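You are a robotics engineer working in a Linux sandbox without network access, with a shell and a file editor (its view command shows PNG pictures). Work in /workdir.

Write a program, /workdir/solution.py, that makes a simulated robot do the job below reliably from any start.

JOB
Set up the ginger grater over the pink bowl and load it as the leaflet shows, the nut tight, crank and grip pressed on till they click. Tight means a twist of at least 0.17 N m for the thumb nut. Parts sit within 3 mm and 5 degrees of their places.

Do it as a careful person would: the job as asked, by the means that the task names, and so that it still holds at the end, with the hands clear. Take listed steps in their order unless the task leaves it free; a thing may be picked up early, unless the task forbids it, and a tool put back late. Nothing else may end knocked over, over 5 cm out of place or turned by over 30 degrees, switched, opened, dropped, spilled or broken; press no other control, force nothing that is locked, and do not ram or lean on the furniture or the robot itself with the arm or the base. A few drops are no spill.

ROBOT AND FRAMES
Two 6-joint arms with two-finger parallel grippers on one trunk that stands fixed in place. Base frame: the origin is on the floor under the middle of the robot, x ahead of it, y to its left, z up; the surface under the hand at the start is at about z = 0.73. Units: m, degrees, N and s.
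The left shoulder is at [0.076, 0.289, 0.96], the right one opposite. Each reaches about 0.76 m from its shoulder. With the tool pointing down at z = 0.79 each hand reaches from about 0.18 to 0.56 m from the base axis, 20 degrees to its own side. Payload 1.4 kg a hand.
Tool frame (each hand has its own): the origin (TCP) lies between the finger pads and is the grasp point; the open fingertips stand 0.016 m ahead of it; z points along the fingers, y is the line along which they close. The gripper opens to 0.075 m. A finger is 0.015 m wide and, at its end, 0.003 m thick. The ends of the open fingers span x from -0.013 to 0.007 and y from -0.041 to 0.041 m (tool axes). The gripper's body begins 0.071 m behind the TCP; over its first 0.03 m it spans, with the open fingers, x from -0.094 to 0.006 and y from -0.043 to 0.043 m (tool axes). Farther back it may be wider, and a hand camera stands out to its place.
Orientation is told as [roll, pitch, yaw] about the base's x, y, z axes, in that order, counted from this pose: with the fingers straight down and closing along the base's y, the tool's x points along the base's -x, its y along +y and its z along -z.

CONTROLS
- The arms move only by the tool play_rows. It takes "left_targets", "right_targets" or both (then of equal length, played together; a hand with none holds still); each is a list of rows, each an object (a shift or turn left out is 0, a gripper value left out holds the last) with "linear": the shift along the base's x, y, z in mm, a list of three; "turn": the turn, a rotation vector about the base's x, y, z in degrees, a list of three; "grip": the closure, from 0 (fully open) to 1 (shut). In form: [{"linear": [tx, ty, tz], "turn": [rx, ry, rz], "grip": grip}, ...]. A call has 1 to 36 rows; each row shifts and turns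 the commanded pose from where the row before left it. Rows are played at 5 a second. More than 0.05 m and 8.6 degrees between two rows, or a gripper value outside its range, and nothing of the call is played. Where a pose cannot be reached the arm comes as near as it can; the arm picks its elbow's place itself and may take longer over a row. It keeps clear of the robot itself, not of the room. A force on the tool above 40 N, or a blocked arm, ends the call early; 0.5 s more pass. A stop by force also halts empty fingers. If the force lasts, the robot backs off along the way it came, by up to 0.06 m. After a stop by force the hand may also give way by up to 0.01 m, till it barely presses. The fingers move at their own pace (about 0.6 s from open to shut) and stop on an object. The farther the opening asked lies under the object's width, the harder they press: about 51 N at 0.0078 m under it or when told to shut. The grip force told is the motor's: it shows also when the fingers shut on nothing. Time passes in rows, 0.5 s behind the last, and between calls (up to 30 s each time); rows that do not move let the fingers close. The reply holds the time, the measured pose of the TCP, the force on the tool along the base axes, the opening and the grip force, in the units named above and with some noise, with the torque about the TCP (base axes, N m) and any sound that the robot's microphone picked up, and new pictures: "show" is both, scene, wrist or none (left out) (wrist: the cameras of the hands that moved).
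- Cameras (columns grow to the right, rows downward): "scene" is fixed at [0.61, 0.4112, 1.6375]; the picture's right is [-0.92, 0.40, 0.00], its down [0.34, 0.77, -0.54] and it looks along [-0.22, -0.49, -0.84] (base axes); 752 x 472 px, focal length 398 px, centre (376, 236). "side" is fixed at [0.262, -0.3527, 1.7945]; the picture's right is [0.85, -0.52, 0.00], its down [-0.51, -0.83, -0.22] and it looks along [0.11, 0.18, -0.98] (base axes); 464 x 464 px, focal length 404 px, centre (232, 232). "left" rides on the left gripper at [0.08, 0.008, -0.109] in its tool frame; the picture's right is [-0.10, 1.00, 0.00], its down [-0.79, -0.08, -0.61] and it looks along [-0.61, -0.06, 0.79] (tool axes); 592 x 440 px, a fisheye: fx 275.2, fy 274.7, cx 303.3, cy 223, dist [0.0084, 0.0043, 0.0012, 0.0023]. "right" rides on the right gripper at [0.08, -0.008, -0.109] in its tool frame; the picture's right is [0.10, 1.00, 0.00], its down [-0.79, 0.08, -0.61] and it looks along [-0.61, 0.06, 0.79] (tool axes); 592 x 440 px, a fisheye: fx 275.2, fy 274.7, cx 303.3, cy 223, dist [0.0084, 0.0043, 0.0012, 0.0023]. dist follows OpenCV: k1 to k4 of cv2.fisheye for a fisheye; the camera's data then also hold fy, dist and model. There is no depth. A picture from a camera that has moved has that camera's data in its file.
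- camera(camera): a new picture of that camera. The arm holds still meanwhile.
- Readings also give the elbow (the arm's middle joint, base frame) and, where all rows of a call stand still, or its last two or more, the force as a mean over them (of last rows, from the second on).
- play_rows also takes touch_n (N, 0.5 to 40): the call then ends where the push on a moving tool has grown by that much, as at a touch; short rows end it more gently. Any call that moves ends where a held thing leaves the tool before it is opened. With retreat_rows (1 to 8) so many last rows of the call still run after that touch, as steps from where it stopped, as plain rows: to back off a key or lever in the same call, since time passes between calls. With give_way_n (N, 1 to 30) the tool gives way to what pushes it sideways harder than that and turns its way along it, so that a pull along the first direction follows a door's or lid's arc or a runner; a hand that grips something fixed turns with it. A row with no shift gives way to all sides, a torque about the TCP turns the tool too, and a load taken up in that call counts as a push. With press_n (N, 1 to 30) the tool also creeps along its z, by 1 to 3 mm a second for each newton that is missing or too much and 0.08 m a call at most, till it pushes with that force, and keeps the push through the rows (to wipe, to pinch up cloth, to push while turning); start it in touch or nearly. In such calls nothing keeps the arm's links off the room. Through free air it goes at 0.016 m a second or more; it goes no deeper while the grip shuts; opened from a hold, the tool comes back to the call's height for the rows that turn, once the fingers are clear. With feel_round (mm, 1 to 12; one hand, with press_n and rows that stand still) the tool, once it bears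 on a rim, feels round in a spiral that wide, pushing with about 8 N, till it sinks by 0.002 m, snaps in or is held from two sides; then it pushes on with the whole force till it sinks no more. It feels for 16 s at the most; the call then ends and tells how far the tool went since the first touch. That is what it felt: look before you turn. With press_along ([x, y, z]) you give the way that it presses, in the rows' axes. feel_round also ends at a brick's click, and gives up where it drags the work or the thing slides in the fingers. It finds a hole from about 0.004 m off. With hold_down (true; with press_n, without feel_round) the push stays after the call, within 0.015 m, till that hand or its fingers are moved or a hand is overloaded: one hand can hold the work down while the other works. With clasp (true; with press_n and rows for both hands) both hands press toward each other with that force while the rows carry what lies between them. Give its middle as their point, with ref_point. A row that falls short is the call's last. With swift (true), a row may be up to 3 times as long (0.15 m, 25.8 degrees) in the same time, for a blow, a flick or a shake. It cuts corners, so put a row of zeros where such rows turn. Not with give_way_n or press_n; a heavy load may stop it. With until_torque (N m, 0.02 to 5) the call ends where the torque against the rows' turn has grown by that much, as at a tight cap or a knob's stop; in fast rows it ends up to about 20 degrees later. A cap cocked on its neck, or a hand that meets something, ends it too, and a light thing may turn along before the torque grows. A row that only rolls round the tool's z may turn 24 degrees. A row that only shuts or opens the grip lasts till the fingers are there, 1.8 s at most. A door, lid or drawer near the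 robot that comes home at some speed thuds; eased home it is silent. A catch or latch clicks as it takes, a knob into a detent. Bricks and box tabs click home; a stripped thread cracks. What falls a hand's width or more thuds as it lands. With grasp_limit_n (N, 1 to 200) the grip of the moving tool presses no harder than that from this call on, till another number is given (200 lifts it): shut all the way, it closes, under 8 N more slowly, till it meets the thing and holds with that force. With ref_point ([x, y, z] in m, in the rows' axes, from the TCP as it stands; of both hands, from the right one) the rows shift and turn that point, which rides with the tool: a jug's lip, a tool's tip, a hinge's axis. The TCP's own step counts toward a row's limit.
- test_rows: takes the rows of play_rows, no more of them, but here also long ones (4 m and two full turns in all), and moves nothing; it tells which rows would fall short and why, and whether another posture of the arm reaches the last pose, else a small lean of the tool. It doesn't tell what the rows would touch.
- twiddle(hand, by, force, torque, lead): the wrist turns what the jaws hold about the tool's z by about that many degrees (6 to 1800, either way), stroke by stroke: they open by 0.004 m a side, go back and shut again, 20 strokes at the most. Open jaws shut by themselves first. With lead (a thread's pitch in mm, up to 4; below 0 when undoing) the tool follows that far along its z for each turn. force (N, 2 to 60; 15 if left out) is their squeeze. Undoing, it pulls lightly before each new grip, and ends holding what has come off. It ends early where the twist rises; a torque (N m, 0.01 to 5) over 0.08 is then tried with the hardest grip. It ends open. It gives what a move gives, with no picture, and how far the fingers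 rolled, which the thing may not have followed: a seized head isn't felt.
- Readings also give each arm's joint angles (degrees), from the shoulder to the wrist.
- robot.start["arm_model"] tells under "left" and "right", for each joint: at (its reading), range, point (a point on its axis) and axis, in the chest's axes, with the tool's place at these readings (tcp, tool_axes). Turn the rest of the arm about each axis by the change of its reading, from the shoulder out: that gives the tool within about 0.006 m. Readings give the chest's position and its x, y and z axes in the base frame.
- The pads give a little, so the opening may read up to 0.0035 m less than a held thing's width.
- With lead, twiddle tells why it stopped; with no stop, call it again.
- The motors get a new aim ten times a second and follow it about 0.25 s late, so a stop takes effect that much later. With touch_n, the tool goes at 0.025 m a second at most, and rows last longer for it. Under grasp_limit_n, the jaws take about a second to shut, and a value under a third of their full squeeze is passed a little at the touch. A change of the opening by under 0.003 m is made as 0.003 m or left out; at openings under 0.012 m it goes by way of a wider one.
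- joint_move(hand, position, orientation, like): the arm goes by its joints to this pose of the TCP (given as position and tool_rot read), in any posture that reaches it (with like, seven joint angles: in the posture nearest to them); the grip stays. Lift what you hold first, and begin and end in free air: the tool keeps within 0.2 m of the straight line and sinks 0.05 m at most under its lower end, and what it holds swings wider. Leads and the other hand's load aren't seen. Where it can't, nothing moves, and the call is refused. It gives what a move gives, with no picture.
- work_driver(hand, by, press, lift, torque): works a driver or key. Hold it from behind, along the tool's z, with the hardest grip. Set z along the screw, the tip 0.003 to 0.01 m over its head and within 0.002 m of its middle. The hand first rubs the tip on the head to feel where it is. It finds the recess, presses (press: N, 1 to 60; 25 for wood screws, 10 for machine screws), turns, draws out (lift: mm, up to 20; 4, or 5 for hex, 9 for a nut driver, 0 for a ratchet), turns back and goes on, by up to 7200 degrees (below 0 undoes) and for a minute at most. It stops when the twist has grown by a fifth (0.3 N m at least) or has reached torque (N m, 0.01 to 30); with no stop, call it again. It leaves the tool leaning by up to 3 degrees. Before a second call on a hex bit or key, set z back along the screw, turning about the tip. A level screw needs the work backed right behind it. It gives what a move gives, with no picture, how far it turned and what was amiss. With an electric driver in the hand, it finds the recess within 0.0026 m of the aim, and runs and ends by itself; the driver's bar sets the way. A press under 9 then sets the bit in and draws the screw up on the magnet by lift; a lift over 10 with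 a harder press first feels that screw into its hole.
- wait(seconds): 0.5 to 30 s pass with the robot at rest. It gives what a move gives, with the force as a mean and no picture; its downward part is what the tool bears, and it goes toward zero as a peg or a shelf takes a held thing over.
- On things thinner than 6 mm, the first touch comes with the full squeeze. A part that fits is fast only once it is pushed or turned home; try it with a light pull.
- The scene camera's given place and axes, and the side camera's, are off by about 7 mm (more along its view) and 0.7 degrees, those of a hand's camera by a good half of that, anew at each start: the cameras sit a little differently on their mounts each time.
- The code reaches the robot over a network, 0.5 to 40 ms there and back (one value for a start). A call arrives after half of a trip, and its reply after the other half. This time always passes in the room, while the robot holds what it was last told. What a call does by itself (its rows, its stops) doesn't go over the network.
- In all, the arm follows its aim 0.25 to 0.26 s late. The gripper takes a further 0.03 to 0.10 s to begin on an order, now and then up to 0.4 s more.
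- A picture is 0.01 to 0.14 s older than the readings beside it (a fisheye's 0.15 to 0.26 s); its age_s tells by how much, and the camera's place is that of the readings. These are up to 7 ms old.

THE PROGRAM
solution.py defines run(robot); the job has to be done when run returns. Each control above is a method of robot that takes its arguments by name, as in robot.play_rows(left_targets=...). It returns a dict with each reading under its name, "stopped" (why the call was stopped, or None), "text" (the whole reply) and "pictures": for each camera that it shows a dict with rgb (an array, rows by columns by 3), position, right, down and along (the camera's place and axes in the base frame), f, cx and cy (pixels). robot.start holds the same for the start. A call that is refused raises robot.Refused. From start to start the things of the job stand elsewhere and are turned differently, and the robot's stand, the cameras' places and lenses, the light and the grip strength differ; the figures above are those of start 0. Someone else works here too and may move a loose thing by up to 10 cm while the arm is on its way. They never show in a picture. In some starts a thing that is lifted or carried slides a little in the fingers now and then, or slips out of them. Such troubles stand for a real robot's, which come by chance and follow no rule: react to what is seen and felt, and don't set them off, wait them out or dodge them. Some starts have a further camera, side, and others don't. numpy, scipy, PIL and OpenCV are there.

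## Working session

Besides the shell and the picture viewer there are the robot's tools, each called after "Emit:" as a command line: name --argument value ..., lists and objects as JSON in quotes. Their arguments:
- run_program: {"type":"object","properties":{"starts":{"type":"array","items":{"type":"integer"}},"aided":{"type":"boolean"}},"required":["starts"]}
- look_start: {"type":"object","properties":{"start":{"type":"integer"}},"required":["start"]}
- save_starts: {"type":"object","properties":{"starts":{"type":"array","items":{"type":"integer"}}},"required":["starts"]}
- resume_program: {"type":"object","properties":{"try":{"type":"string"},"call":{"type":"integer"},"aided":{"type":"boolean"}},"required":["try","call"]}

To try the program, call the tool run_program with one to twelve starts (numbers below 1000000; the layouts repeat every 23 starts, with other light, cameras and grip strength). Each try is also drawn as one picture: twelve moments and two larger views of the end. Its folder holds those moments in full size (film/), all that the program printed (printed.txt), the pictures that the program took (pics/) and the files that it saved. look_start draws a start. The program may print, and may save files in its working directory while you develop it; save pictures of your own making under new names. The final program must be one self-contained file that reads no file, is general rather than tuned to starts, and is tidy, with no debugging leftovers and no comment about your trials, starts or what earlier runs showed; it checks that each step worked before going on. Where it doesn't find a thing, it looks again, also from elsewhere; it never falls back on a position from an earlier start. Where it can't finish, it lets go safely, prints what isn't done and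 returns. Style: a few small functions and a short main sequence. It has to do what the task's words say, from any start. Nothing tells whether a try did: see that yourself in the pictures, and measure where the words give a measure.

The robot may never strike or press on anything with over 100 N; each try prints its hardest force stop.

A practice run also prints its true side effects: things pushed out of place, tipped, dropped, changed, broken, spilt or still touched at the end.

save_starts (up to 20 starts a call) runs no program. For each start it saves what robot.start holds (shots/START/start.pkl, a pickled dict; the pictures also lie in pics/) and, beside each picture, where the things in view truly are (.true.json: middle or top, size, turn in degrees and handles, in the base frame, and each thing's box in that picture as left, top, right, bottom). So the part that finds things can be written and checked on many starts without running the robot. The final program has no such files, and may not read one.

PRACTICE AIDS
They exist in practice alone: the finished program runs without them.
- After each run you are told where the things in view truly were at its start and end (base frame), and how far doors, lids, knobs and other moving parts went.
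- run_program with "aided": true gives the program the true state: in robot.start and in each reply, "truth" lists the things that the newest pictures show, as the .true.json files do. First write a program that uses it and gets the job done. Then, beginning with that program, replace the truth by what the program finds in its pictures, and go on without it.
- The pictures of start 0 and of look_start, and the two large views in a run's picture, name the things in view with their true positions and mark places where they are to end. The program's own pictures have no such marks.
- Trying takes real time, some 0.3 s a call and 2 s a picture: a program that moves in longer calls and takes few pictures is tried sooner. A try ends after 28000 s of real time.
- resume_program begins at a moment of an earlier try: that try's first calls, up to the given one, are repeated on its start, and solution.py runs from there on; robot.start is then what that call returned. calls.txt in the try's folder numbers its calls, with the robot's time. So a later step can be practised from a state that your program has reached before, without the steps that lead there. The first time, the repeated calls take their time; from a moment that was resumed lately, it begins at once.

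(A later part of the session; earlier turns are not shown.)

View /workdir/v/b.png

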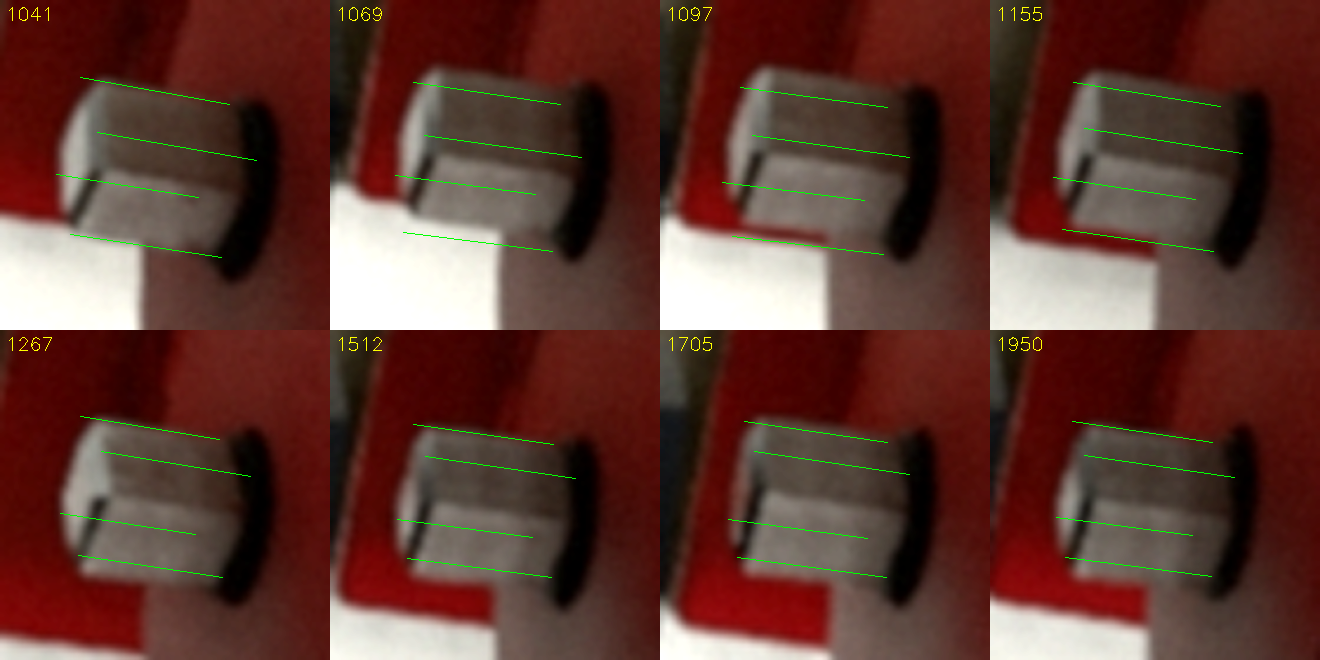

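```bash
cd /workdir; cat src/20_shapes* src/40_vision* src/50_world*
```

```text
# ---------------------------------------------------------------- solids

ANY, RED, PINK, TAN, DARK, GLASS = range(6)


class Solid:
    """A convex piece. Its lines are rows of point, direction, radius, taper, side and length:
    creases have no radius, the others are the flanks of round stretches."""

    def __init__(self, corners, lines):
        self.corners, self.lines = np.asarray(corners, float), np.vstack(lines)
        self.planes = np.unique(ConvexHull(self.corners).equations.round(5), axis=0).astype(np.float32)

    def span(self, origin, rays, grow):
        """Where each ray enters and leaves the piece."""
        rate = self.planes[:, :3] @ rays.T + np.float32(1e-9)
        reach = (grow - self.planes[:, :3] @ origin - self.planes[:, 3]).astype(np.float32)[:, None] / rate
        return np.where(rate < 0, reach, 0).max(0), np.where(rate > 0, reach, 1e9).min(0)

    def gap(self, points):
        return (self.planes[:, :3] @ points.T.astype(np.float32) + self.planes[:, 3:]).max(0)


def rod(a, b, ra=0.0, rb=None):
    a, b, rb = np.array(a, float), np.array(b, float), ra if rb is None else rb
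    length = norm(b - a)
    count = int(np.clip(length / 1.5, 2, 40))
    rows = [[*(a + (b - a) * s), *unit(b - a), ra + (rb - ra) * s, (rb - ra) / length, side, length / count]
            for s in (np.arange(count) + 1) / (count + 1) for side in ((1, -1) if ra or rb else (1,))]
    return np.array(rows)


def circle(frame, radius, count):
    angles = np.arange(count) * 2 * np.pi / count
    return at(frame, np.c_[np.cos(angles), np.sin(angles), 0 * angles] * radius)


def ring(frame, radius, tube=0.0):
    count = int(np.clip(radius * 4, 16, 100))
    points = circle(frame, radius, count)
    ways = unit(np.cross(frame[:3, 2], points - frame[:3, 3]))
    return np.vstack([np.c_[points, ways, np.tile([tube, 0, side, 2 * np.pi * radius / count], (count, 1))]
                      for side in ((1, -1) if tube else (1,))])


def box(x, y, z, fillet=0.0):
    corners = np.array(list(itertools.product(x, y, z)), float)
    outward = np.sign(corners - corners.mean(0))
    core = corners - outward * fillet
    lines = [rod(core[i], core[i | bit], fillet) for i in range(8) for bit in (1, 2, 4) if not i & bit]
    bulges = unit(list(itertools.product((0, 1), repeat=3)))
    return Solid(np.vstack([core + outward * fillet * bulge for bulge in bulges[:8 if fillet else 1]]), lines)


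def wedge(low, high):
    """The piece between two level rectangles, each given as x range, y range and height."""
    corners = np.array([(x, y, z) for xs, ys, z in (low, high) for x in xs for y in ys], float)
    return Solid(corners, [rod(corners[i], corners[i | bit]) for i in range(8) for bit in (1, 2, 4) if not i & bit])


def slab(x, y, z, corner):
    """A plate with round corners."""
    middles = [(x[0] + corner, y[0] + corner), (x[1] - corner, y[0] + corner),
               (x[1] - corner, y[1] - corner), (x[0] + corner, y[1] - corner)]
    lines = [rod((*m, z[0]), (*m, z[1]), corner) for m in middles]
    for i, out in enumerate(np.array([(0, -1), (1, 0), (0, 1), (-1, 0)]) * corner):
        lines += [rod((*(middles[i] + out), h), (*(middles[(i + 1) % 4] + out), h)) for h in z]
    return Solid(np.vstack([circle(shift(*m, h), corner, 12) for m in middles for h in z]), lines)


def lathe(profile, frame=EYE, creases=None):
    """A turned piece, from pairs of height and radius along the frame's z."""
    lines = [rod(at(frame, (0, 0, h0)), at(frame, (0, 0, h1)), r0, r1)
             for (h0, r0), (h1, r1) in zip(profile, profile[1:])]
    lines += [ring(frame @ shift(z=h), r) for i, (h, r) in enumerate(profile) if creases is None or i in creases]
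    return Solid(np.vstack([circle(frame @ shift(z=h), r, 24) for h, r in profile]), lines)


class Shape:
    """Convex pieces less convex cuts, with the lines that a picture can show of them.
    It has a tint between two heights, which holds from near by only if it is matt."""

    def __init__(self, solids, cuts=(), marks=(), tint=ANY, tinted=(-99, 999), matt=True):
        self.solids, self.cuts, self.tint, self.tinted, self.matt = solids, cuts, tint, tinted, matt
        self.corners = np.vstack([s.corners for s in solids])
        patch = self.corners[np.digitize(self.corners[:, 2], tinted) == 1]
        self.patches = [patch, self.corners] if tint == DARK else [patch]
        self.middle, self.half = (self.corners.max(0) + self.corners.min(0)) / 2, np.ptp(self.corners, axis=0) / 2
        for cut in cuts:
            cut.planes = cut.planes[(self.corners @ cut.planes[:, :3].T + cut.planes[:, 3]).max(0) > 0.1]
        lines = np.vstack([s.lines for s in solids] + [c.lines[c.lines[:, 6] == 0] for c in cuts])
        across = 0.9 * unit(np.cross(lines[:, 3:6], (0.31, 0.57, 0.76)))
        around = [math.cos(a) * across + math.sin(a) * np.cross(lines[:, 3:6], across) for a in np.arange(24) * np.pi / 12]
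        filled = np.mean([self.gap(lines[:, :3] + step) < 0 for step in around], axis=0)
        self.lines = np.vstack([lines[(lines[:, 6] > 0) | (abs(abs(filled - 0.5) - 0.25) < 0.18)], *marks])

    def gap(self, points):
        """About how far the points lie outside."""
        return np.max([np.min([s.gap(points) for s in self.solids], 0)] + [-c.gap(points) for c in self.cuts], 0)

    def hides(self, origin, points):
        """Whether the shape stands between the origin and each point."""
        rays = (points - origin).astype(np.float32)
        gaps = [c.span(origin, rays, 0.5) for c in self.cuts]
        hidden = np.zeros(len(points), bool)
        for solid in self.solids:
            enter, leave = solid.span(origin, rays, -0.25)
            for near, far in gaps * min(len(gaps), 3):
                enter = np.where((near <= enter) & (enter < far), far, enter)
            hidden |= enter < np.minimum(leave, 1)
        return hidden

    def outline(self, origin):
        """Points, directions, lengths and tints of the lines as seen from the origin, hidden ones included."""
        point, way, (radius, taper, side, length) = self.lines[:, :3], self.lines[:, 3:6], self.lines[:, 6:].T
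        along = ((origin - point) * way).sum(1)
        toward = origin - point - along[:, None] * way
        facing = (radius + taper * along) / (norm(toward) + 1e-9)
        toward, seen = unit(toward), abs(facing) < 0.98
        out = facing[:, None] * toward + (side * np.sqrt(np.maximum(1 - facing ** 2, 0)))[:, None] * np.cross(way, toward)
        point = point + radius[:, None] * out
        seen &= (abs(point - self.middle) < self.half + 1).all(1)
        tint = np.where((np.digitize(point[:, 2], self.tinted) == 1) & self.matt, self.tint, ANY)
        return point[seen], (way + taper[:, None] * out)[seen], length[seen], tint[seen]


# ---------------------------------------------------------------- fitting shapes to pictures

def ramp(values, none, full):
    return np.clip((values - none) / (full - none), 0, 1)


def tints_of(rgb):
    """How much each pixel is of each tint (1 is plainly so), taking the bright parts of the picture for white."""
    coarse = rgb[::8, ::8].reshape(-1, 3).astype(np.float32)
    white = np.median(coarse[coarse.sum(1) >= np.percentile(coarse.sum(1), 65)], 0) + 0.1
    hue, depth, light = cv2.split(cv2.cvtColor(cv2.GaussianBlur(rgb / white, (0, 0), 0.7), cv2.COLOR_RGB2HSV))
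    hues = [3 * ramp(abs(wrap(hue - middle)), 22, 13) * ramp(depth, least, least + 0.5) * ramp(light, 0.04, 0.12)
            for middle, least in ((1, 0.2), (-40, 0.2), (43, 0.12 + 0.2 * ramp(light, 0.8, 0.3)))]
    red, green, blue = cv2.split(cv2.GaussianBlur(rgb / white, (0, 0), 1.5))
    glass = 2 * ramp((green + blue) / (2 * red + 0.01), 1.0, 1.08) * ramp(light, 0.2, 0.35)
    return np.array([np.ones_like(hue), *hues, 2 * ramp(light, 0.5, 0), glass])


class View:
    """One picture, with its lens and the frame of its camera."""
    numbers = itertools.count()

    def __init__(self, picture, camera):
        self.rgb, self.tints, self.camera, self.number = picture["rgb"], tints_of(picture["rgb"]), camera, next(View.numbers)
        self.focal = np.array([picture["f"], picture.get("fy", picture["f"])])
        self.centre = np.array([picture["cx"], picture["cy"]]) - 0.5
        self.bend = np.r_[picture["dist"][::-1], 1] if picture.get("model") == "fisheye" else None
        self.size = np.array(self.rgb.shape[1::-1])
        mix = np.array([[0.5, 0.6, 0.4], [1.3, -1.3, 0], [0.7, 0.7, -1.4]], np.float32)
        self.tones = cv2.transform(self.rgb.astype(np.float32), mix)
        self.grain = float(np.median(norm(self.tones - cv2.blur(self.tones, (3, 3)))[:200, 150:450]))

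    def project(self, points):
        """Pixels of points that are given in the camera's frame."""
        if self.bend is None:
            return points[..., :2] / np.maximum(points[..., 2:], 1e-6) * self.focal + self.centre
        off = norm(points[..., :2]) + 1e-9
        angle = np.minimum(np.arctan2(off, points[..., 2]), 1.6)
        return points[..., :2] * (angle * np.polyval(self.bend, angle ** 2) / off)[..., None] * self.focal + self.centre

    def rays(self, pixels):
        flat = (np.asarray(pixels, float) - self.centre) / self.focal
        if self.bend is None:
            return unit(np.concatenate([flat, np.ones_like(flat[..., :1])], -1))
        angle = bent = norm(flat)
        for _ in range(4):
            angle = bent / np.polyval(self.bend, angle ** 2)
        return np.concatenate([unit(flat) * np.sin(angle)[..., None], np.cos(angle)[..., None]], -1)

    def shows(self, pixels, margin=4):
        inside = ((pixels > margin) & (pixels < self.size - 1 - margin)).all(-1)
        return inside if self.bend is None else inside & (norm(pixels - self.centre) < 305 - margin)


def sample(image, pixels):
    pixels = pixels.astype(np.float32)
    return cv2.remap(image, pixels[..., 0], pixels[..., 1], cv2.INTER_LINEAR, borderMode=cv2.BORDER_REPLICATE)


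def visible_lines(view, group, pose, blockers=()):
    """Points, pixels, normals, weights and tints of the lines of a group of (shape, place) at a pose in the camera's frame."""
    eye = inv(pose)[:3, 3]
    found = [(place, *shape.outline(at(inv(place), eye))) for shape, place in group]
    points = np.vstack([at(place, p) for place, p, *_ in found])
    ways = np.vstack([w @ place[:3, :3].T for place, _, w, *_ in found])
    lengths, tints = np.hstack([f[3:] for f in found])
    pixels = view.project(at(pose, points))
    tangents = (view.project(at(pose, points + 0.1 * ways)) - pixels) * 10
    weights = np.minimum(norm(tangents) * lengths / 4, 1)
    keep = np.flatnonzero(view.shows(pixels) & (weights > 0.08))
    for shape, place in [(s, pose @ p) for s, p in group] + list(blockers):
        keep = keep[~shape.hides(inv(place)[:3, 3], at(inv(place) @ pose, points[keep]))]
    return points[keep], pixels[keep], unit(tangents[keep])[:, ::-1] * (1, -1), weights[keep], tints[keep]


def crowded(pixels, normals):
    """Which line samples have another line so close beside them that the two blur into one."""
    apart = (pixels[None] - pixels[:, None]).astype(np.float32)
    across = abs(apart[..., 0] * normals[:, None, 0] + apart[..., 1] * normals[:, None, 1])
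    along = abs(apart[..., 0] * normals[:, None, 1] - apart[..., 1] * normals[:, None, 0])
    return ((across > 0.7) & (across < 2.6) & (along < 2.5) & (abs(normals @ normals.T) > 0.9)).any(1)


def edges_across(view, pixels, normals, tints, reach):
    """Offsets and strengths of the edges that cross each normal, and how well one of their sides has the right tint."""
    steps = np.arange(-reach - 2.5, reach + 2.6, 0.5)
    spots = pixels[:, None] + steps[:, None] * normals[:, None]
    aside = (normals[:, ::-1] * (1, -1))[:, None]
    profile = sum(sample(view.tones, spots + s * aside) for s in (-1.5, -0.5, 0.5, 1.5)) / 4
    slope = norm(cv2.filter2D(profile, -1, np.array([[-0.12, -0.35, -0.35, 0, 0.35, 0.35, 0.12]], np.float32)))[:, 3:-3]
    before, peak, after = slope[:, :-2], slope[:, 1:-1], slope[:, 2:]
    offsets = steps[4:-4] + 0.25 * np.clip((after - before) / np.maximum(2 * peak - before - after, 1e-6), -1, 1)
    strengths = np.where((peak >= before) & (peak > after), np.maximum(peak - 0.5 * view.grain - 1, 0), 0)
    tinted = sample(view.tints.reshape(-1, view.size[0]), spots + np.outer(tints, (0, view.size[1]))[:, None])
    return offsets, strengths, 0.2 + 0.8 * np.maximum(tinted[:, :-8], tinted[:, 8:]).clip(0, 1)


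def best_shift(view, pixels, normals, weights, reach):
    """The shift in the picture that lays most of the lines on edges of their own direction, and how well."""
    stride = 1 + len(pixels) // 250
    pixels, normals, weights = pixels[::stride], normals[::stride], weights[::stride]
    if not hasattr(view, "edge_ways"):
        smooth = cv2.GaussianBlur(view.tones, (0, 0), 1.2)
        dx, dy = cv2.Sobel(smooth, -1, 1, 0) / 8, cv2.Sobel(smooth, -1, 0, 1) / 8
        power = (dx * dx + dy * dy).sum(-1)
        soft = np.sqrt(power) * (np.sqrt(power) + 3 + 0.3 * view.grain) + 1e-6
        view.edge_ways = cv2.GaussianBlur(np.dstack([(dx * dx - dy * dy).sum(-1), 2 * (dx * dy).sum(-1)]) / soft[..., None], (0, 0), 1)
    steps = np.arange(-reach, reach + 0.1, 2.0)
    moves = np.array(list(itertools.product(steps, steps)))
    doubled = np.c_[normals[:, 0] ** 2 - normals[:, 1] ** 2, 2 * normals[:, 0] * normals[:, 1]] * weights[:, None]
    scores = sample(view.edge_ways, moves[:, None] + pixels).reshape(len(moves), -1) @ doubled.ravel() / weights.sum()
    best = np.argmax(scores * (1 - 0.1 * (norm(moves) / reach) ** 2))
    return moves[best], scores[best]


class Fit:
    """A pose in the camera's frame, what the picture tells of it (in the body's axes), and the share of lines found."""

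    def __init__(self, pose, information=np.zeros((6, 6)), score=0.0, support=0.0, surprise=0.0):
        self.pose, self.information, self.score, self.support = pose, information, score, support
        self.merit = score - 0.003 * surprise


def fit(view, group, guess, doubt, start, search=0, blockers=(), reaches=(5, 3, 2)):
    """Lays the group's lines on the picture's edges. The doubt tells how far off the guess may be, in its own axes."""
    pose, result, prior = start, Fit(guess), inv(doubt)
    for reach in ((search,) if search else ()) + tuple(reaches):
        points, pixels, normals, weights, tints = visible_lines(view, group, pose, blockers)
        if weights.sum() < 5:
            return Fit(guess)
        if search:
            old, new = view.rays([pixels.mean(0), pixels.mean(0) + best_shift(view, pixels, normals, weights, search)[0]])
            pose, search = shift(*(new - old) * norm(at(pose, points.mean(0)))) @ pose, 0
            continue
        weights = weights * np.where(crowded(pixels, normals), 0.2, 1)
        offsets, strengths, tinted = edges_across(view, pixels, normals, tints, reach)
        slopes = np.stack([((view.project(at(pose @ from_step(d), points)) - pixels) * normals).sum(1) * 100
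                           for d in np.eye(6) / 100], 1)
        drift, step, rows = to_step(inv(guess) @ pose), np.zeros(6), np.arange(len(points))
        for width in np.geomspace(reach * 0.7, max(reach * 0.2, 0.5), 6):
            misses = offsets - (slopes @ step)[:, None]
            best = np.argmax(tinted * np.sqrt(strengths) / (1 + (misses / (2 * width)) ** 2), 1)
            clear = strengths[rows, best] / (strengths[rows, best] + view.grain + 3)
            agree = 1 / (1 + (misses[rows, best] / width) ** 2) ** 2
            weighted = slopes.T * weights * clear * tinted[rows, best] * agree / width ** 2 / 2
            step = np.linalg.solve(weighted @ slopes + prior, weighted @ offsets[rows, best] - prior @ drift)
        pose, drift = pose @ from_step(step), drift + step
        found = np.minimum(2 * clear, 1) * tinted[rows, best] * (abs(misses[rows, best]) < 0.9)
        murky = sample(view.tints[DARK], pixels + np.multiply.outer((-2, 2), normals)).min(0) > 1
        expected = weights @ np.where(murky, np.maximum(found, 0.35), 1) + 1
        result = Fit(pose, weighted @ slopes, weights @ found / expected, weights @ found, drift @ prior @ drift)
    return result


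# ---------------------------------------------------------------- where everything is

STATES, SEEN, GLIMPSED = 6 * 26, 0.55, 0.4
HELD, LYING = spread(3, 3, 6, 6, 6, 6), spread(6, 6, 0.3, 0.5, 0.5, 8)
SWUNG, ASKEW = spread(0.3, 0.3, 2, 1, 1, 10), spread(0, 0, 4, 9, 9, 0)


class Frame:
    """A pose that hangs on another one. One Kalman filter keeps the errors of all frames."""

    def __init__(self, parent, place, doubt):
        self.world = parent.world
        self.slot = slice(6 * len(self.world.frames), 6 * len(self.world.frames) + 6)
        self.world.frames.append(self)
        self.put(parent, place, doubt)

    @property
    def pose(self):
        return self.parent.pose @ self.place

    def own_slopes(self):
        return np.eye(6)

    def slopes(self):
        """The frame's step, in its own axes, for each of the filter's errors."""
        slopes = carry(inv(self.place)) @ self.parent.slopes()
        slopes[:, self.slot] += self.own_slopes()
        return slopes

    def slopes_from(self, other):
        return self.slopes() - carry(inv(self.pose) @ other.pose) @ other.slopes()

    def correct(self, step):
        self.place = self.place @ from_step(step)

    def loosen(self, doubt):
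        self.world.doubt[self.slot, self.slot] += doubt

    def put(self, parent, place, doubt):
        self.parent, self.place = parent, place
        self.world.doubt[self.slot] = self.world.doubt[:, self.slot] = 0
        self.world.doubt[self.slot, self.slot] = doubt

    def hang_on(self, parent):
        change = np.eye(STATES)
        change[self.slot] = self.slopes_from(parent)
        self.world.doubt = change @ self.world.doubt @ change.T
        self.parent, self.place = parent, inv(parent.pose) @ self.pose


class Thing(Frame):
    """It hangs on the world while it lies loose, on an arm while it is held, and on another thing once it is fitted.
    It is known by the sum of its sightings, each worth less than 1; the way round that it is taken to lie has a lead on the others."""

    def __init__(self, world, name, kind):
        self.name, self.kind, self.shape, self.known, self.lead = name, kind, kind.shape, 0.0, 0.0
        self.rests, self.fallen = CRADLED[None] if kind is DRUM else kind.rests, False
        super().__init__(world, EYE, spread(0))

    @property
    def middle(self):
        return at(self.pose, self.shape.middle)

    @property
    def fitted(self):
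        return isinstance(self.parent, Thing)

    @property
    def dropped(self):
        return self.rests is self.kind.falls

    def in_own_axes(self, doubt):
        """Takes a doubt about the thing's middle, in the room's axes."""
        matrix = carry(inv(self.pose) @ shift(*self.middle))
        return matrix @ doubt @ matrix.T

    def loosen(self, doubt):
        super().loosen(self.in_own_axes(doubt))


class World:
    pose = EYE

    def __init__(self, robot):
        self.robot, self.world, self.frames, self.doubt = robot, self, [], np.zeros((STATES, STATES))
        self.chance, self.reply, self.clicked = np.random.default_rng(0), robot.start, False
        self.arms = self.left, self.right = Arm(self, "left"), Arm(self, "right")
        self.left.other, self.right.other = self.right, self.left
        kinds = dict(base=BASE, bowl=BOWL, drum=DRUM, cradle=CRADLE, housing=HOUSING, column=COLUMN, pusher=PUSHER,
                     crank=CRANK, ginger=GINGER, second_ginger=GINGER, nut=NUT, grip=GRIP, hopper=HOPPER)
        self.things = [Thing(self, name, kind) for name, kind in kinds.items()]
        self.__dict__.update({thing.name: thing for thing in self.things})
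        self.table, self.kept, self.sighted = np.zeros((0, 2)), np.zeros((0, 4, 4)), []

    @property
    def loose(self):
        return [thing for thing in self.things if thing.parent is self and thing is not self.cradle]

    def slopes(self):
        return np.zeros((6, STATES))

    def correct(self, errors):
        for frame in self.frames:
            frame.correct(errors[frame.slot])


def blockers_for(eye, things, arms):
    """The shapes, placed in the camera's frame, that may stand between a camera pose and some things."""
    placed = [(t.shape, t.pose) for t in things[0].world.things if t.known and t not in things and t.kind not in (CRADLE, HOPPER)]
    placed += [(shape, arm.pose @ place) for arm in arms for shape, place in arm.fingers() + [(PALM, EYE)]]
    line = np.vstack([np.linspace(eye[:3, 3], t.middle, 20) for t in things])
    cone = np.hstack([np.linspace(0, norm(t.shape.half), 20) for t in things])
    return [(shape, inv(eye) @ pose) for shape, pose in placed
            if (norm(line - at(pose, shape.middle)) - cone).min() < norm(shape.half)]


def best_fit(view, group, guess, doubt, blockers, start=None):
    """Fits from as many starts as the doubt calls for."""
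    if start is not None:
        return fit(view, group, guess, doubt, start, 0, blockers)
    steps = np.random.default_rng(0).multivariate_normal(np.zeros(6), doubt, 16, check_valid="ignore")
    starts = [guess, guess] + [guess @ from_step(step) for step in steps]
    corners = group[0][0].corners
    moves = view.project(at(np.array(starts), corners)) - view.project(at(guess, corners))
    slip, warp = np.sqrt((moves.mean(1) ** 2).mean()), moves.std(1).mean()
    fits = []
    for start, reaches in zip(starts[:int(min(2 + 3 * warp, 12))], itertools.cycle([(4, 3, 2), (8, 5, 3, 2)])):
        fits.append(fit(view, group, guess, doubt, start, min(4 * slip, 60) * (slip > 1.5), blockers, reaches))
        if fits[-1].merit > 0.88:
            break
    return max(fits, key=lambda found: found.merit)


def picture_noise(view, shape, pose):
    """What a good fit leaves in doubt, however many edges it has."""
    distance, ray, size = norm(at(pose, shape.middle)), unit(inv(pose)[:3, 3] - shape.middle), norm(shape.half)
    blur = 0.25 * distance / view.focal[0]
    noise = spread(blur + 0.003 * size, np.degrees(blur / size) + 0.1)
    noise[:3, :3] += np.outer(ray, ray) * (0.7 * blur * distance / size) ** 2
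    return noise


def observe(view, thing, *company, start=None):
    """Corrects the filter by what a picture shows of a thing, or of several as one body."""
    world, camera = thing.world, view.camera
    guess, slopes = inv(camera.pose) @ thing.pose, thing.slopes_from(camera)
    group = [(t.shape, inv(thing.pose) @ t.pose) for t in (thing, *company)]
    blockers = blockers_for(camera.pose, [thing, *company], world.arms)
    noise = picture_noise(view, thing.shape, guess) + spread(1, 0.5) * bool(company)
    doubt = slopes @ world.doubt @ slopes.T + noise
    found = best_fit(view, group, guess, doubt, blockers, start)
    upsets = {world: thing.in_own_axes(LYING), camera.parent: thing.in_own_axes(HELD), world.drum: SWUNG}
    if found.merit < 0.83 and not company and thing.parent in upsets:
        second = best_fit(view, group, guess, doubt + upsets[thing.parent], blockers)
        if second.merit > max(found.merit + 0.08, SEEN) + 4 / (second.support + 1):
            Frame.loosen(thing, upsets[thing.parent])
            found, doubt = second, doubt + upsets[thing.parent]
    if found.score > SEEN:
        pull = (found.information + inv(doubt)) @ to_step(inv(guess) @ found.pose)
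        doubt = slopes @ world.doubt @ slopes.T + noise * (1 + 8 * max(0.85 - found.score, 0)) ** 2
        gain, left = world.doubt @ slopes.T @ inv(doubt), inv(found.information + inv(doubt))
        world.doubt = world.doubt - gain @ (doubt - left) @ gain.T
        world.doubt = (world.doubt + world.doubt.T) / 2
        world.correct(gain @ left @ pull)
        world.correct(gain @ to_step(inv(thing.pose) @ camera.pose @ guess @ from_step(slopes @ gain @ left @ pull)))
    return found
```

```bash
cd /workdir; cat src/70_find*; C=110 ./L 074_start176 709 838 | grep "drum\|>" | head -70
```

```text
# ---------------------------------------------------------------- finding things

LEVELS = [(RED, (0.5, 2), 1), (PINK, (0.7,), 1), (TAN, (0.5, 1.2, 2.2), 1), (GLASS, (0.5, 1.1), 9), (DARK, (0.9, 1.3), 9), (DARK, (0.4,), 1)]


def patches(view):
    """The tint and the convex outline of each coloured patch that stands mostly free of others, largest first."""
    found, coloured = [], cv2.dilate(view.tints[[RED, PINK]].max(0), np.ones((3, 3)))
    for tint, levels, bridge in LEVELS:
        for level in levels:
            mask = view.tints[tint] > level + (tint == DARK) * coloured
            mask = cv2.morphologyEx(mask.astype(np.uint8), cv2.MORPH_OPEN, np.ones((3, 3)))
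            mask = cv2.morphologyEx(mask, cv2.MORPH_CLOSE, np.ones((bridge, bridge)))
            for edge in cv2.findContours(mask, cv2.RETR_EXTERNAL, cv2.CHAIN_APPROX_NONE)[0]:
                outline = cv2.convexHull(edge)[:, 0].astype(np.float32)
                area, centre = cv2.contourArea(outline), centre_of(outline)
                if area < 40 or any(t == tint and abs(a / area - 1) < 0.2 and norm(c - centre) < 4 for a, c, t, _ in found):
                    continue
                if tint == DARK and (sample(view.tints[DARK], edge + 5 * unit(edge - centre)) > 0.5).mean() > 0.55:
                    continue
                if tint in (RED, PINK) or (sample(coloured, edge + 3 * unit(edge - centre)) > 0.5).mean() < 0.25:
                    found.append((area, centre, tint, outline))
    return [patch[2:] for patch in sorted(found, key=lambda patch: -patch[0])]


def centre_of(outline):
    moments = cv2.moments(outline)
    return np.array([moments["m10"], moments["m01"]], np.float32) / (moments["m00"] + 1e-9)


def likeness(view, patch, pose, outline):
    """How much an outline has in common with that of a shape's tinted patch, middle on middle."""
    own = cv2.convexHull(view.project(at(pose, patch)).astype(np.float32))[:, 0]
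    common = cv2.intersectConvexConvex(own - centre_of(own), outline - centre_of(outline))[0]
    return common / (cv2.contourArea(own) + cv2.contourArea(outline) - common)


def lay_on_ray(thing, eye, ray, stance, point):
    """The pose on the table in which a point of a thing in the given stance lies on a camera's ray.
    What has been dropped may lie on the base instead."""
    point, ray, base = at(stance, point), eye[:3, :3] @ ray, thing.world.base
    low, high = (eye[:3, 3] + ray * (floor + point[2] - eye[2, 3]) / min(ray[2], -0.1) for floor in (TABLE, TABLE + 18))
    on_base = thing.dropped and base.known and (abs(at(inv(base.pose), high)[:2]) < base.shape.half[:2]).all()
    return shift(*(high if on_base else low) - point) @ stance


def propped(thing, pose):
    """Whether a thing may have fallen on another one, or against it."""
    return thing.dropped and gap_to(obstacles(thing.world, thing), at(pose, thing.kind.skin), np.zeros(len(thing.kind.skin))) < 10


def sighting(view, outline, thing, patch, pose):
    """A patch read as a thing near some pose: how well it fits, the kind, the pose on the table, the pose in the camera's frame."""
    eye, shape = view.camera.pose, thing.shape
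    matrix = carry(inv(pose) @ shift(*at(pose, patch.mean(0))))
    doubt = matrix @ (spread(5, 5, 5, 2, 2, 10) + ASKEW * propped(thing, pose)) @ matrix.T
    found = fit(view, [(shape, EYE)], inv(eye) @ pose, doubt, inv(eye) @ pose, 8)
    quality = found.merit * likeness(view, patch, found.pose, outline) ** 0.5 * found.support / (found.support + 6)
    way, stance = stance_near(thing.rests, eye @ found.pose)
    pose = lay_on_ray(thing, eye, unit(at(found.pose, shape.middle)), stance, shape.middle)
    return quality * (1 if way < len(thing.kind.rests) else 1.05 if thing.kind is NUT else 0.93), thing.kind, pose, found.pose


def sightings(view, outline, thing, patch):
    """The ways to read a patch as a thing."""
    eye, kind, world = view.camera.pose, thing.kind, thing.world
    ray, middle = view.rays(centre_of(outline)), (patch.max(0) + patch.min(0)) / 2
    poses = [lay_on_ray(thing, eye, ray, turn("z", yaw) @ rest, middle)
             for rest in thing.rests for yaw in range(0, 360 // len(kind.folds) if rest[2, 2] > 0.9 else 360, 15)]
    spot = poses[0][:3, 3]
    if spot[0] < 135 or unit(spot - eye[:3, 3])[2] > -0.45 or min(norm(spot - shoulder) for shoulder in SHOULDER.values()) > 850:
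        return []
    if len(world.table) and on_top(world, spot[None]) < -130:
        return []
    alike = np.array([likeness(view, patch, inv(eye) @ pose, outline) for pose in poses])
    found = [sighting(view, outline, thing, patch, poses[i]) for i in np.argsort(-alike)[:6 + 4 * len(thing.rests)]
             if alike[i] > max(0.5, alike.max() - 0.2)]
    if found and kind.twin is not None:
        found.append(sighting(view, outline, thing, patch, eye @ max(found, key=lambda s: s[0])[3] @ kind.twin))
    return [s for s in found if s[0] > 0.35]


def turned_alike(kind, pose, other):
    return np.trace(inv(pose) @ other @ kind.folds, axis1=1, axis2=2).max() > 3.8


def lay_down(thing, pose, doubt=30):
    thing.put(thing.world, pose, spread(0))
    thing.loosen(spread(doubt, doubt, 0.3, 0.5, 0.5, doubt / 2) + ASKEW * propped(thing, pose))
    thing.fallen = ((pose @ thing.kind.folds)[:, 2, :3] @ thing.kind.rests[0, 2, :3]).max() < 0.7


def lose(thing):
    """Takes a thing to lie somewhere under where it was last."""
    lay_down(thing, on_table(*thing.pose[:2, 3]) @ thing.kind.rests[0])
    thing.known, thing.lead, thing.rests = 0.01, 0.0, thing.kind.falls


def take_in(view, found):
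    """Takes in the readings of one patch, best first. What more pictures show, and show better, overrules the rest."""
    world, (quality, kind, pose, _) = view.camera.world, found[0]
    spot = at(pose, kind.shape.middle)
    world.sighted.append((quality, view.number, kind, spot))
    backing = sorted(s[:2] for s in world.sighted if s[2] is kind and norm(s[3] - spot) < 35)
    evidence = sum({number: quality for quality, number in backing}.values())
    apart = {t: norm(t.middle - spot) for t in world.things if t.known}
    rivals = [t for t in apart if apart[t] < (40 if t.kind is kind else 22) and t is not world.cradle]
    thing = min((t for t in world.loose if t.kind is kind), key=lambda t: apart[t] - 99 if t in rivals else t.known)
    if thing not in rivals:
        if any(t.known > evidence or t not in world.loose for t in [thing, *rivals]):
            return
        for rival in rivals:
            rival.known = 0.0
        lay_down(thing, pose)
        thing.lead = 0.0
    for_it, against = ([s for s in found if s[1] is kind and turned_alike(kind, s[2], thing.pose) == alike] + [(0.3,)]
                       for alike in (True, False))
    thing.lead += for_it[0][0] - against[0][0]
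    if thing.lead < 0:
        thing.lead, for_it = -thing.lead, against
        lay_down(thing, for_it[0][2])
    if len(for_it) > 1:
        thing.known = max(thing.known, evidence)
        observe(view, thing, start=for_it[0][3])


def blank_known(view):
    """Takes the colour out of whatever in a picture is accounted for, so that a thing that has fallen against it stands out."""
    world, masks = view.camera.world, np.zeros(view.tints.shape, np.uint8)
    for thing in sorted((t for t in world.things if t.known >= 1 and not t.dropped), key=lambda t: (t is world.cradle, -norm(t.shape.half))):
        if thing is world.cradle or thing.fitted or observe(view, thing).score > SEEN or thing is world.base:
            corners = at(inv(view.camera.pose) @ thing.pose, thing.shape.corners)
            if corners[:, 2].min() > 0 and thing.kind is not HOPPER:
                for tint in {RED: [RED], PINK: [PINK]}.get(thing.shape.tint, [TAN, DARK, GLASS]):
                    cv2.fillConvexPoly(masks[tint], cv2.convexHull(view.project(corners).round().astype(np.int32)), 1)
    view.tints *= [1 - cv2.dilate(mask, np.ones((3, 3))) for mask in masks]


def scan(view):
    """Takes in every loose thing that a picture shows."""
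    world = view.camera.world
    if any(t.dropped for t in world.loose):
        blank_known(view)
    for tint, outline in patches(view):
        things = {t.kind: t for t in sorted(world.loose, key=lambda t: len(t.rests)) if t.shape.tint == tint}
        if found := [s for thing in things.values() for patch in thing.shape.patches for s in sightings(view, outline, thing, patch)]:
            take_in(view, sorted(found, key=lambda s: -s[0]))


def nearest_arm(thing):
    return min(thing.world.arms, key=lambda arm: (arm.busy, norm(thing.middle - SHOULDER[arm.side])))


def close_look(arm, thing):
    rest(arm.other)
    point_camera(arm, thing.middle, [thing], unit(arm.world.chance.normal(EYE[:2, :3], 0.5)), 150 + norm(thing.shape.half))
    return photograph(arm)


def inspect(thing):
    """Looks at a loose thing from near by, and forgets it if it is not seen."""
    world, spot, known = thing.world, thing.middle, thing.known
    view, thing.known = close_look(nearest_arm(thing), thing), 0.01
    world.sighted = [s for s in world.sighted if norm(s[3] - spot) > 35]
    scan(view)
    if thing.known < 0.5:
        found = observe(view, thing)
        thing.known = 0.6 * (found.score > SEEN + 2.5 / (found.support + 1))
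    if thing.known and norm(thing.middle - spot) < 35:
        thing.known += known
    elif len(world.table) and thing.kind not in (BASE, DRUM):
        thing.rests = thing.kind.falls
        scan(view)


def overviews(world):
    """Takes the two cameras over the table in turn, three times in slightly different ways."""
    for offset, farther in ((0, 0), (12, 110), (-12, 0)):
        for arm, outward in ((world.left, 1), (world.right, -1)):
            for bearing, reach, rise, tilt in ((0, 330, 60, 18), (35, 320, 60, 12), (0, 240, -20, -15), (-35, 300, 60, 12)):
                tool = shift(*SHOULDER[arm.side]) @ turn("z", bearing * outward + offset) @ shift(reach + farther, 0, rise)
                with contextlib.suppress(Setback):
                    rest(arm.other)
                    travel(arm, arm.joints_for(tool @ turn("y", 180 - tilt - offset / 2)).clip(LOWEST + 3, HIGHEST - 3))
                    yield photograph(arm)
            for _ in range(2 * any(t.dropped for t in world.loose)):
                with contextlib.suppress(Setback):
                    yield close_look(arm, world.base)


def find(*things):
    """Looks round till the things are known, and which way round they lie."""
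    views, looks = overviews(things[0].world), dict.fromkeys(things, 0)
    for count in itertools.count():
        while unsure := [t for t in things if t.known and (t.known < 1 or t.lead < 0.12) and looks[t] < 4]:
            if count < 8 and len(things) > 1:
                break
            looks[unsure[0]] += 1
            with contextlib.suppress(Setback):
                inspect(unsure[0])
        missing = [t.name for t in things if t.known < 1]
        if not missing and not unsure:
            return
        if not (view := next(views, None)):
            raise Setback("not found: " + ", ".join(missing))
        scan(view)


def locate(thing):
    """Makes sure of a loose thing before it is picked up, and of any other that has been lost."""
    for each in [t for t in thing.world.loose if t.known < 1 and t is not thing] + [thing]:
        if each.known:
            inspect(each)
        find(each)


def survey(world):
    for arm in world.arms:
        rest(arm)
        calibrate_camera(arm)
    find(*world.loose)
    world.cradle.put(world.drum, inv(CRADLED), spread(0))
    world.cradle.hang_on(world)
    world.cradle.known = 1.0
    world.table = np.vstack([at(t.pose, t.shape.corners)[:, :2] for t in world.things])


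 709 STEP drum
 709 > fetch drum _
 709 > inspect drum
 713 > scan _
 713 see l drum 0.89 148 d [2.7 -2.2 -3.4 0.3 -0.8 0.] sd 4.70
 713 see l drum 0.89 149 d [0.4 -0.2 -0.1 0.1 -0.1 0.] sd 0.65
 713 > find drum
 713 > pick left drum [8.3 -0.7 -37.9 -52.7 2.3 167.1] 50.60
 717 see l drum 0.89 128 d [0.1 1.3 -1.5 1.1 1.4 -0.] sd 4.21
 719 see l drum 0.85 89 d [0.9 -1.8 0.9 0.2 0.1 0.] sd 1.47
 721 see l drum 0.88 92 d [-0.6 -0.1 -0.4 0.1 -0.1 0.2] sd 1.36
 729 see l drum 0.64 73 d [12.2 0.2 1.6 0.1 -4.1 -1.] sd 1.85
 729 > set_down left [430.7 -252.7 758.5 123.6 -7.7 123.6]
 732 see l drum 0.68 67 d [0.1 -0.2 -0.2 0.1 -0.3 -0.] sd 1.18
 740 > let_go left _
 743 > inspect drum
 747 > scan _
 747 see r drum 0.84 122 d [-0.3 -3.6 0.3 -0.6 1.6 0.2] sd 10.73
 747 > find drum
 747 > pick right drum [7.5 -0. 46.3 103.2 -0. -147.4] 57.00
 750 see r drum 0.80 209 d [-0.9 0.4 0.6 -0.8 0.1 -0.3] sd 4.30
 752 see r drum 0.79 229 d [-0.8 -0.2 0.8 -0.3 0. -0.1] sd 1.16
 754 see r drum 0.78 240 d [-0.1 0.5 0.3 0.1 0.3 0.2] sd 0.99
 760 see r drum 0.74 210 d [0.2 0.2 -0.2 -0.2 0. 0.] sd 1.70
 760 > set_down right [503.2 -149. 758.5 -83.5 -58.8 -83.5]
 762 see r drum 0.76 225 d [0. 0.1 0.1 0. -0.2 0.] sd 0.55
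 769 > let_go right _
 772 > inspect drum
 774 > scan _
 774 see r drum 0.86 130 d [-0.3 2.2 -4.3 0. 0.7 0.] sd 10.93
 774 see r drum 0.86 129 d [-0.1 -0. 0. -0. 0.2 0.] sd 0.71
 774 > find drum
 775 > pick left drum [5.9 -1.6 54.1 -17. -129.1 -7.9] 57.00
 778 see l drum 0.90 147 d [-0.3 0.6 -1.4 -0.3 1.8 -0.7] sd 8.66
 780 see l drum 0.89 162 d [-1.1 -0.3 0.2 -0. 0.3 0.1] sd 1.14
 782 see l drum 0.91 154 d [-1. -0.5 0. -0.1 0. 0.1] sd 1.15
 790 see l drum 0.84 127 d [0.7 -1. 1.9 0.3 0.1 0.1] sd 1.96
 792 > enter left _ 63
 793 see l drum 0.86 129 d [0.2 -0.1 0.5 0. -0.1 0.] sd 0.55
 793 > frame_mouth left _
 795 see r drum 0.73 90 d [0.2 1. -0.4 -0.5 -0.1 0.2] sd 1.39
 799 see l drum 0.87 130 d [0.1 -0.1 0.2 -0.1 -0. 0.] sd 0.37
 800 see r drum 0.70 90 d [-0.1 0.1 -0.6 -0.1 -0.2 0.2] sd 0.87
 803 see l drum 0.88 131 d [0.1 -0.1 0.2 -0. 0. 0.] sd 0.30
 804 see r drum 0.69 89 d [0.2 0.7 -0.2 -0. -0.1 0.2] sd 0.62
 833 > let_go left housing
 836 > confirm _
 837 see l drum 0.91 124 d [-0.7 0.4 1.6 0.2 -0.2 0.] sd 4.11
 838 see r drum 0.82 51 d [-1.8 0.8 -1.3 0. -0. 0.1] sd 1.08
 838 > fetch grip _
 838 > inspect grip
```

```bash
cd /workdir; sed -n '975,984p' runs/074_start176/calls.txt | cut -c1-260; cat src/65_plan*; cat dev/load.py; cat dev/build.py; cat dev/m.py
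```

```text
975 1415.8 s play_rows
976 1416.6 s play_rows
977 1417.3 s play_rows
978 1418.5 s play_rows
979 1419.8 s play_rows
980 1420.1 s play_rows
981 1424.1 s play_rows
982 1427.9 s play_rows
983 1427.9 s camera
984 1429.2 s play_rows
# ---------------------------------------------------------------- keeping clear

def finger_balls():
    for z in (14.6, 9, 2, -7, -18, -32, -50):
        radius = np.interp(z, (-58, -40, -14.5, 12.5), (11.5, 8.3, 3.2, 1.4))
        for x in np.linspace(radius - 5.6 - 0.8 * max(12.5 - z, 0), 8 - radius, 4):
            yield from ((x, radius, z, radius, 0.5), (x, -radius, z, radius, -0.5))


HAND_BALLS = np.array([*finger_balls(), *((x, y, -73, 18, 0) for x in (-80, -56, -32, -8) for y in (-29, 0, 29)),
                       (20, 0, -135, 12, 0), (50, 0, -128, 10, 0), (84, 0, -113, 21, 0), (-44, 0, -112, 32, 0), (-44, 0, -166, 38, 0),
                       (-15, 29, -54, 9, 0.5), (-15, -29, -54, 9, -0.5)])
ARM_BALLS = [(1, (0, 0, 170), 42), (1, (0, 0, 264), 52), *((2, (x, 0, 55), 45) for x in (60, 120, 180)),
             (3, (0, 0, 0), 50), (3, (70, 0, 66), 38), (3, (30, 0, 50), 38)]
TRUNK = Shape([box((-200, 154), both(440), (805, 880)), *(lathe([(860, 62), (1005, 62)], shift(60, y)) for y in (300, -300))])
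FAR = 40.0


def hand_balls(tools, widths):
    centres = HAND_BALLS[:, :3] + np.multiply.outer(widths, np.outer(HAND_BALLS[:, 4], (0, 1, 0)))
    return at(tools, centres), HAND_BALLS[:, 3]


def arm_balls(arm, joints, widths, load=None):
    """Centres and radii of balls that fill the arm, and what it carries, at each set of joint angles."""
    frames = arm.links(joints)
    balls = [(at(frames[link], [centre]), [radius]) for link, centre, radius in ARM_BALLS] + [hand_balls(frames[-1], widths)]
    if load:
        balls.append((at(frames[-1] @ load.place, load.kind.skin), np.full(len(load.kind.skin), 2)))
    return np.concatenate([centres for centres, _ in balls], -2), np.concatenate([radii for _, radii in balls])


def gap_to(placed, centres, radii):
    """For each set of balls, the least gap to any of the placed shapes."""
    points, sizes = centres.reshape(-1, 3), np.resize(radii, centres.size // 3)
    gaps = np.full(len(points), FAR)
    for shape, pose in placed:
        middle, reach = at(pose, shape.middle), abs(pose[:3, :3]) @ shape.half + FAR
        near = np.flatnonzero((abs(points[:, 0] - middle[0]) < reach[0] + sizes) & (abs(points[:, 1] - middle[1]) < reach[1] + sizes))
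        local = at(inv(pose), points[near])
        gap = norm(np.maximum(abs(local - shape.middle) - shape.half, 0))
        close = gap - sizes[near] < 25
        gap[close] = np.maximum(gap[close], shape.gap(local[close]))
        gaps[near] = np.minimum(gaps[near], gap - sizes[near])
    return gaps.reshape(centres.shape[:-1]).min(-1)


def obstacles(world, *ignored):
    return [(TRUNK, EYE)] + [(t.shape, t.pose) for t in world.things if t.known and t not in ignored]


def fence_gap(world, centres, radii):
    """How far each set of balls stays within a funnel round the robot and the parts; other things may stand beyond it."""
    inside = np.vstack([[(-300, -650), (-300, 650), (330, -480), (330, 480), (500, 0)], world.table,
                        *(t.middle[:2] for t in world.things if t.known > 1 and not len(world.table))])
    planes = ConvexHull(inside).equations
    beyond = (centres[..., :2] @ planes[:, :2].T + planes[:, 2]).max(-1)
    return (20 + 0.45 * (centres[..., 2] - TABLE) - beyond - radii).min(-1)


def gap_to_arm(arm, joints, centres, radii):
    others, sizes = arm_balls(arm, np.array(joints), arm.width)
    apart = [(cdist(centres.reshape(-1, 3), other) - sizes).min(1).reshape(len(centres), -1) for other in others]
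    return (apart - radii).min((0, 2)) - 10


def clearance(arm, joints, booked=()):
    """For each set of joint angles, how far the arm and its load stay from everything, and from where the other arm will be."""
    centres, radii = arm_balls(arm, joints, arm.width, arm.held)
    return np.min([gap_to(obstacles(arm.world, arm.held), centres, radii), gap_to_arm(arm.other, [arm.other.read, *booked], centres, radii),
                   (centres[..., 2] - radii).min(1) - TABLE, fence_gap(arm.world, centres, radii) + 20], 0)


def waypoints(arm, ends):
    """Joint angles over the two ends of a way, and round about the line between them."""
    chance = arm.world.chance
    lifts = shift(*chance.uniform(20, 160, 50) * chance.normal((0, 0, 1), (0.3, 0.3, 0), (50, 3)).T)
    lifted = arm.joints_for(lifts @ np.tile(arm.links(ends)[-1], (25, 1, 1)) @ shift(z=-chance.exponential(25, 50)))
    between = ends[0] + chance.uniform(-0.2, 1.2, (300, 1)).clip(0, 1) * (ends[1] - ends[0])
    between += chance.uniform(3, 35, (300, 1)) * chance.normal((0, -0.5, 0, 0, 0, 0), 1, (300, 6))
    return np.clip(np.vstack([lifted, between]), LOWEST + 3, HIGHEST - 3)


def route(arm, goal, margin=24):
    """Joint angles to pass through on the way to the goal."""
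    ends = np.array([arm.read, goal])
    tight = clearance(arm, ends)

    def free(path):
        return clearance(arm, path) >= np.minimum((tight - 3 + margin / 40 * cdist(path, ends, "chebyshev")).min(1), margin)

    nodes = waypoints(arm, ends)
    nodes = np.vstack([ends, nodes[free(nodes)][:130]])
    lengths, tried = cdist(nodes, nodes) + 15, set()
    for _ in range(500):
        cost, toward = dijkstra(lengths, indices=1, return_predecessors=True)
        if np.isinf(cost[0]):
            break
        stops = [0]
        while stops[-1] != 1:
            stops.append(toward[stops[-1]])
        for a, b in zip(stops, stops[1:]):
            if (a, b) not in tried and not free(np.linspace(nodes[a], nodes[b], 4 + int(norm(nodes[a] - nodes[b]) / 2.5))).all():
                lengths[[a, b]] += 3
                lengths[a, b] = lengths[b, a] = np.inf
                break
            tried.add((a, b))
        else:
            return nodes[stops[1:]]
    if margin < 10:
        raise Blocked(f"the {arm.side} arm has no free way")
    return route(arm, goal, margin - 8)


def travel(arm, goal):
    """Goes round all things to new joint angles. An empty arm in free air shows where its aim truly is."""
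    if arm.busy and not arm.held:
        raise Blocked(f"the {arm.side} hand holds on to something")
    for joints in route(arm, goal):
        drive({arm: joints + arm.sag(joints)}, 0.4 if arm.held else 1, still=1)
        if abs(arm.read - joints).max() > 5 and arm.lag > 10:
            drive({arm: arm.read})
            arm.shun()
            raise Blocked(f"the {arm.side} arm was held up")
    if not arm.held:
        arm.aim = arm.read + np.clip(arm.aim - arm.read, -1.5 * FRICTION, 1.5 * FRICTION)


def rest(arm):
    joints = np.array([math.copysign(20, SHOULDER[arm.side][1]), -10, 110, 65, 0, 0])
    if abs(arm.read - joints).max() > 3 and not arm.busy:
        travel(arm, joints)


def viewpoints(arm, target, things, across, nearest, booked):
    """Joint angles from which the arm's camera sees much of the things, looking across the given directions; best first."""
    low, high, chance = np.array([-180, 110, -180, nearest, -30, -35]), np.array([180, 180, 180, nearest + 200, -8, 35]), arm.world.chance

    def rate(draws):
        bearing, lean, roll, distance, up, aside = (low + (high - low) * draws).T
        eyes = (shift(*target) @ turn("z", bearing) @ turn("y", lean) @ turn("z", roll)
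                @ shift(z=-distance) @ turn("x", up) @ turn("y", aside))
        joints = arm.joints_for(eyes @ inv(arm.camera.place))
        marks = sum(1.5 * np.log(norm(np.cross(unit(target - eyes[:, :3, 3]), way)) + 0.1) for way in across)
        marks = marks - np.log(distance) - norm(joints - arm.read) / 400 - arm.dread(joints) - 99
        fine = slack(joints) > 4
        marks[fine] += 99 + np.minimum(clearance(arm, joints[fine], booked) - 24, 0)
        return marks, joints, eyes

    def seen(eye):
        lines = [visible_lines(arm.lens, [(t.shape, EYE)], inv(eye) @ t.pose, blockers_for(eye, [t], [arm.other])) for t in things]
        return sum(np.log(weights.sum() + 1) for *_, weights, _ in lines)

    draws = chance.uniform(0, 1, (4000, 6))
    draws = draws[np.argsort(-rate(draws)[0])[:30]]
    for scale in np.geomspace(0.15, 0.04, 8):
        tries = np.clip(draws + np.linspace(0, scale, 16)[:, None, None] * chance.normal(0, (0.4, 1, 0.4, 2, 3, 3), (16, 30, 6)), 0, 1)
        draws = tries[rate(tries.reshape(-1, 6))[0].reshape(16, 30).argmax(0), np.arange(30)]
    found = [(mark + seen(eye), joints) for mark, joints, eye in zip(*rate(draws)) if mark > -14]
    return [joints for _, joints in sorted(found, key=lambda pair: -pair[0])]


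def point_camera(arm, target, things=(), across=(), nearest=150, booked=()):
    for joints in viewpoints(arm, target, things, across, nearest, booked)[:5]:
        with contextlib.suppress(Blocked):
            return travel(arm, joints)
    raise Blocked(f"the {arm.side} camera finds no place to look from")


import glob,pickle,sys,time,os,json
os.system('rm -f /workdir/v/a.png')
_src=''.join(open(f).read() for f in sorted(glob.glob('/workdir/src/[0-8]*.py')))
open('/tmp/_lib.py','w').write(_src)
exec(compile(_src,'/tmp/_lib.py','exec'))
np.set_printoptions(precision=2,suppress=True,linewidth=170)
def sheet(ims,w,f='/workdir/v/a.png'):
    ims=list(ims)
    while len(ims)%w: ims.append(np.zeros_like(ims[0]))
    cv2.imwrite(f,np.vstack([np.hstack(ims[i:i+w]) for i in range(0,len(ims),w)]))
def overlay(view,items,n=500,pad=8,gamma=.7,roi=None,blockers=(),text=''):
    px=[visible_lines(view,g,p,blockers)[1] for g,p in items]
    a=np.vstack(px) if roi is None else roi
    if len(a)==0: a=np.array([[0,0],[591,439.]])
    c=(a.min(0)+a.max(0))/2; s=(a.max(0)-a.min(0)).max()+2*pad; k=n/s
    M=np.array([[-k,0,n/2+k*c[0]],[0,-k,n/2+k*c[1]]])
    im=cv2.warpAffine(view.rgb,M,(n,n),flags=cv2.INTER_CUBIC).astype(np.float32)
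    im=np.ascontiguousarray((np.clip(im/max(np.percentile(im,99.5),1),0,1)**gamma*255).astype(np.uint8)[...,::-1])
    for q,col in zip(px,[(0,255,0),(255,255,0),(255,0,0),(0,255,255)]*5):
        for u in q@M[:,:2].T+M[:,2]: cv2.circle(im,(int(u[0]*16),int(u[1]*16)),14,col,-1,cv2.LINE_AA,4)
    cv2.putText(im,text,(3,14),0,.45,(255,60,0),1,cv2.LINE_AA)
    return im
def pics(run): return pickle.load(open(glob.glob(f'/workdir/runs/{run}/pics.pkl')[0],'rb'))
def tru(p,name):
    t=[t for t in p['truth'] if name in t['name']]
    return t[-1] if t else None
"""build.py [dev main] [run snap]"""
import glob,sys,pickle,base64,zlib
src=''.join(open(f).read() for f in sorted(glob.glob('/workdir/src/[0-9]*.py')))
if len(sys.argv)>1:
    res=None
    if len(sys.argv)>2:
        d=glob.glob(f'/workdir/runs/{sys.argv[2]}')[0]; n,b=pickle.load(open(d+'/rec.pkl','rb'))[1][sys.argv[3]]
        res=(n,base64.b64encode(zlib.compress(b)).decode(),int(sys.argv[3])); print('resume',d,'call',n)
    src+=f'\n_RESUME={res!r}\n'+open('/workdir/dev/hooks.py').read()+open(f'/workdir/dev/{sys.argv[1]}.py').read()
open('/workdir/solution.py','w').write(src.rstrip()+'\n'); compile(src,'s','exec')

_pd=plan_drags
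def plan_drags(w,b):
    r=_pd(w,b); log('plan',w.base.pose[:2,3],yaw_of(w.base.pose),*[(p,round(s[-1].real),round(s[-1].imag),round(np.angle(h[-1],deg=True))) for p,s,h in r[0]],r[1]); return r
_attempt,_steps=attempt,steps
_STOP=None
def attempt(w,name,step,arg):
    log('STEP',name); ok=_attempt(w,name,step,arg)
    if step is survey: log(*[f'{t.name[:4]} {t.known:.1f}/{t.lead:.2f}' for t in w.loose])
    if not ok: snap(w,'x')
    if ok: snap(w,str([s[0] for s in _steps(w)].index(name)))
    return ok and name!=_STOP
def steps(w):
    _D.world=w
    if _RESUME: restore(w,_RESUME[1])
    return _steps(w)[_RESUME[2]+1 if _RESUME else 0:]
run=harness(run)
```

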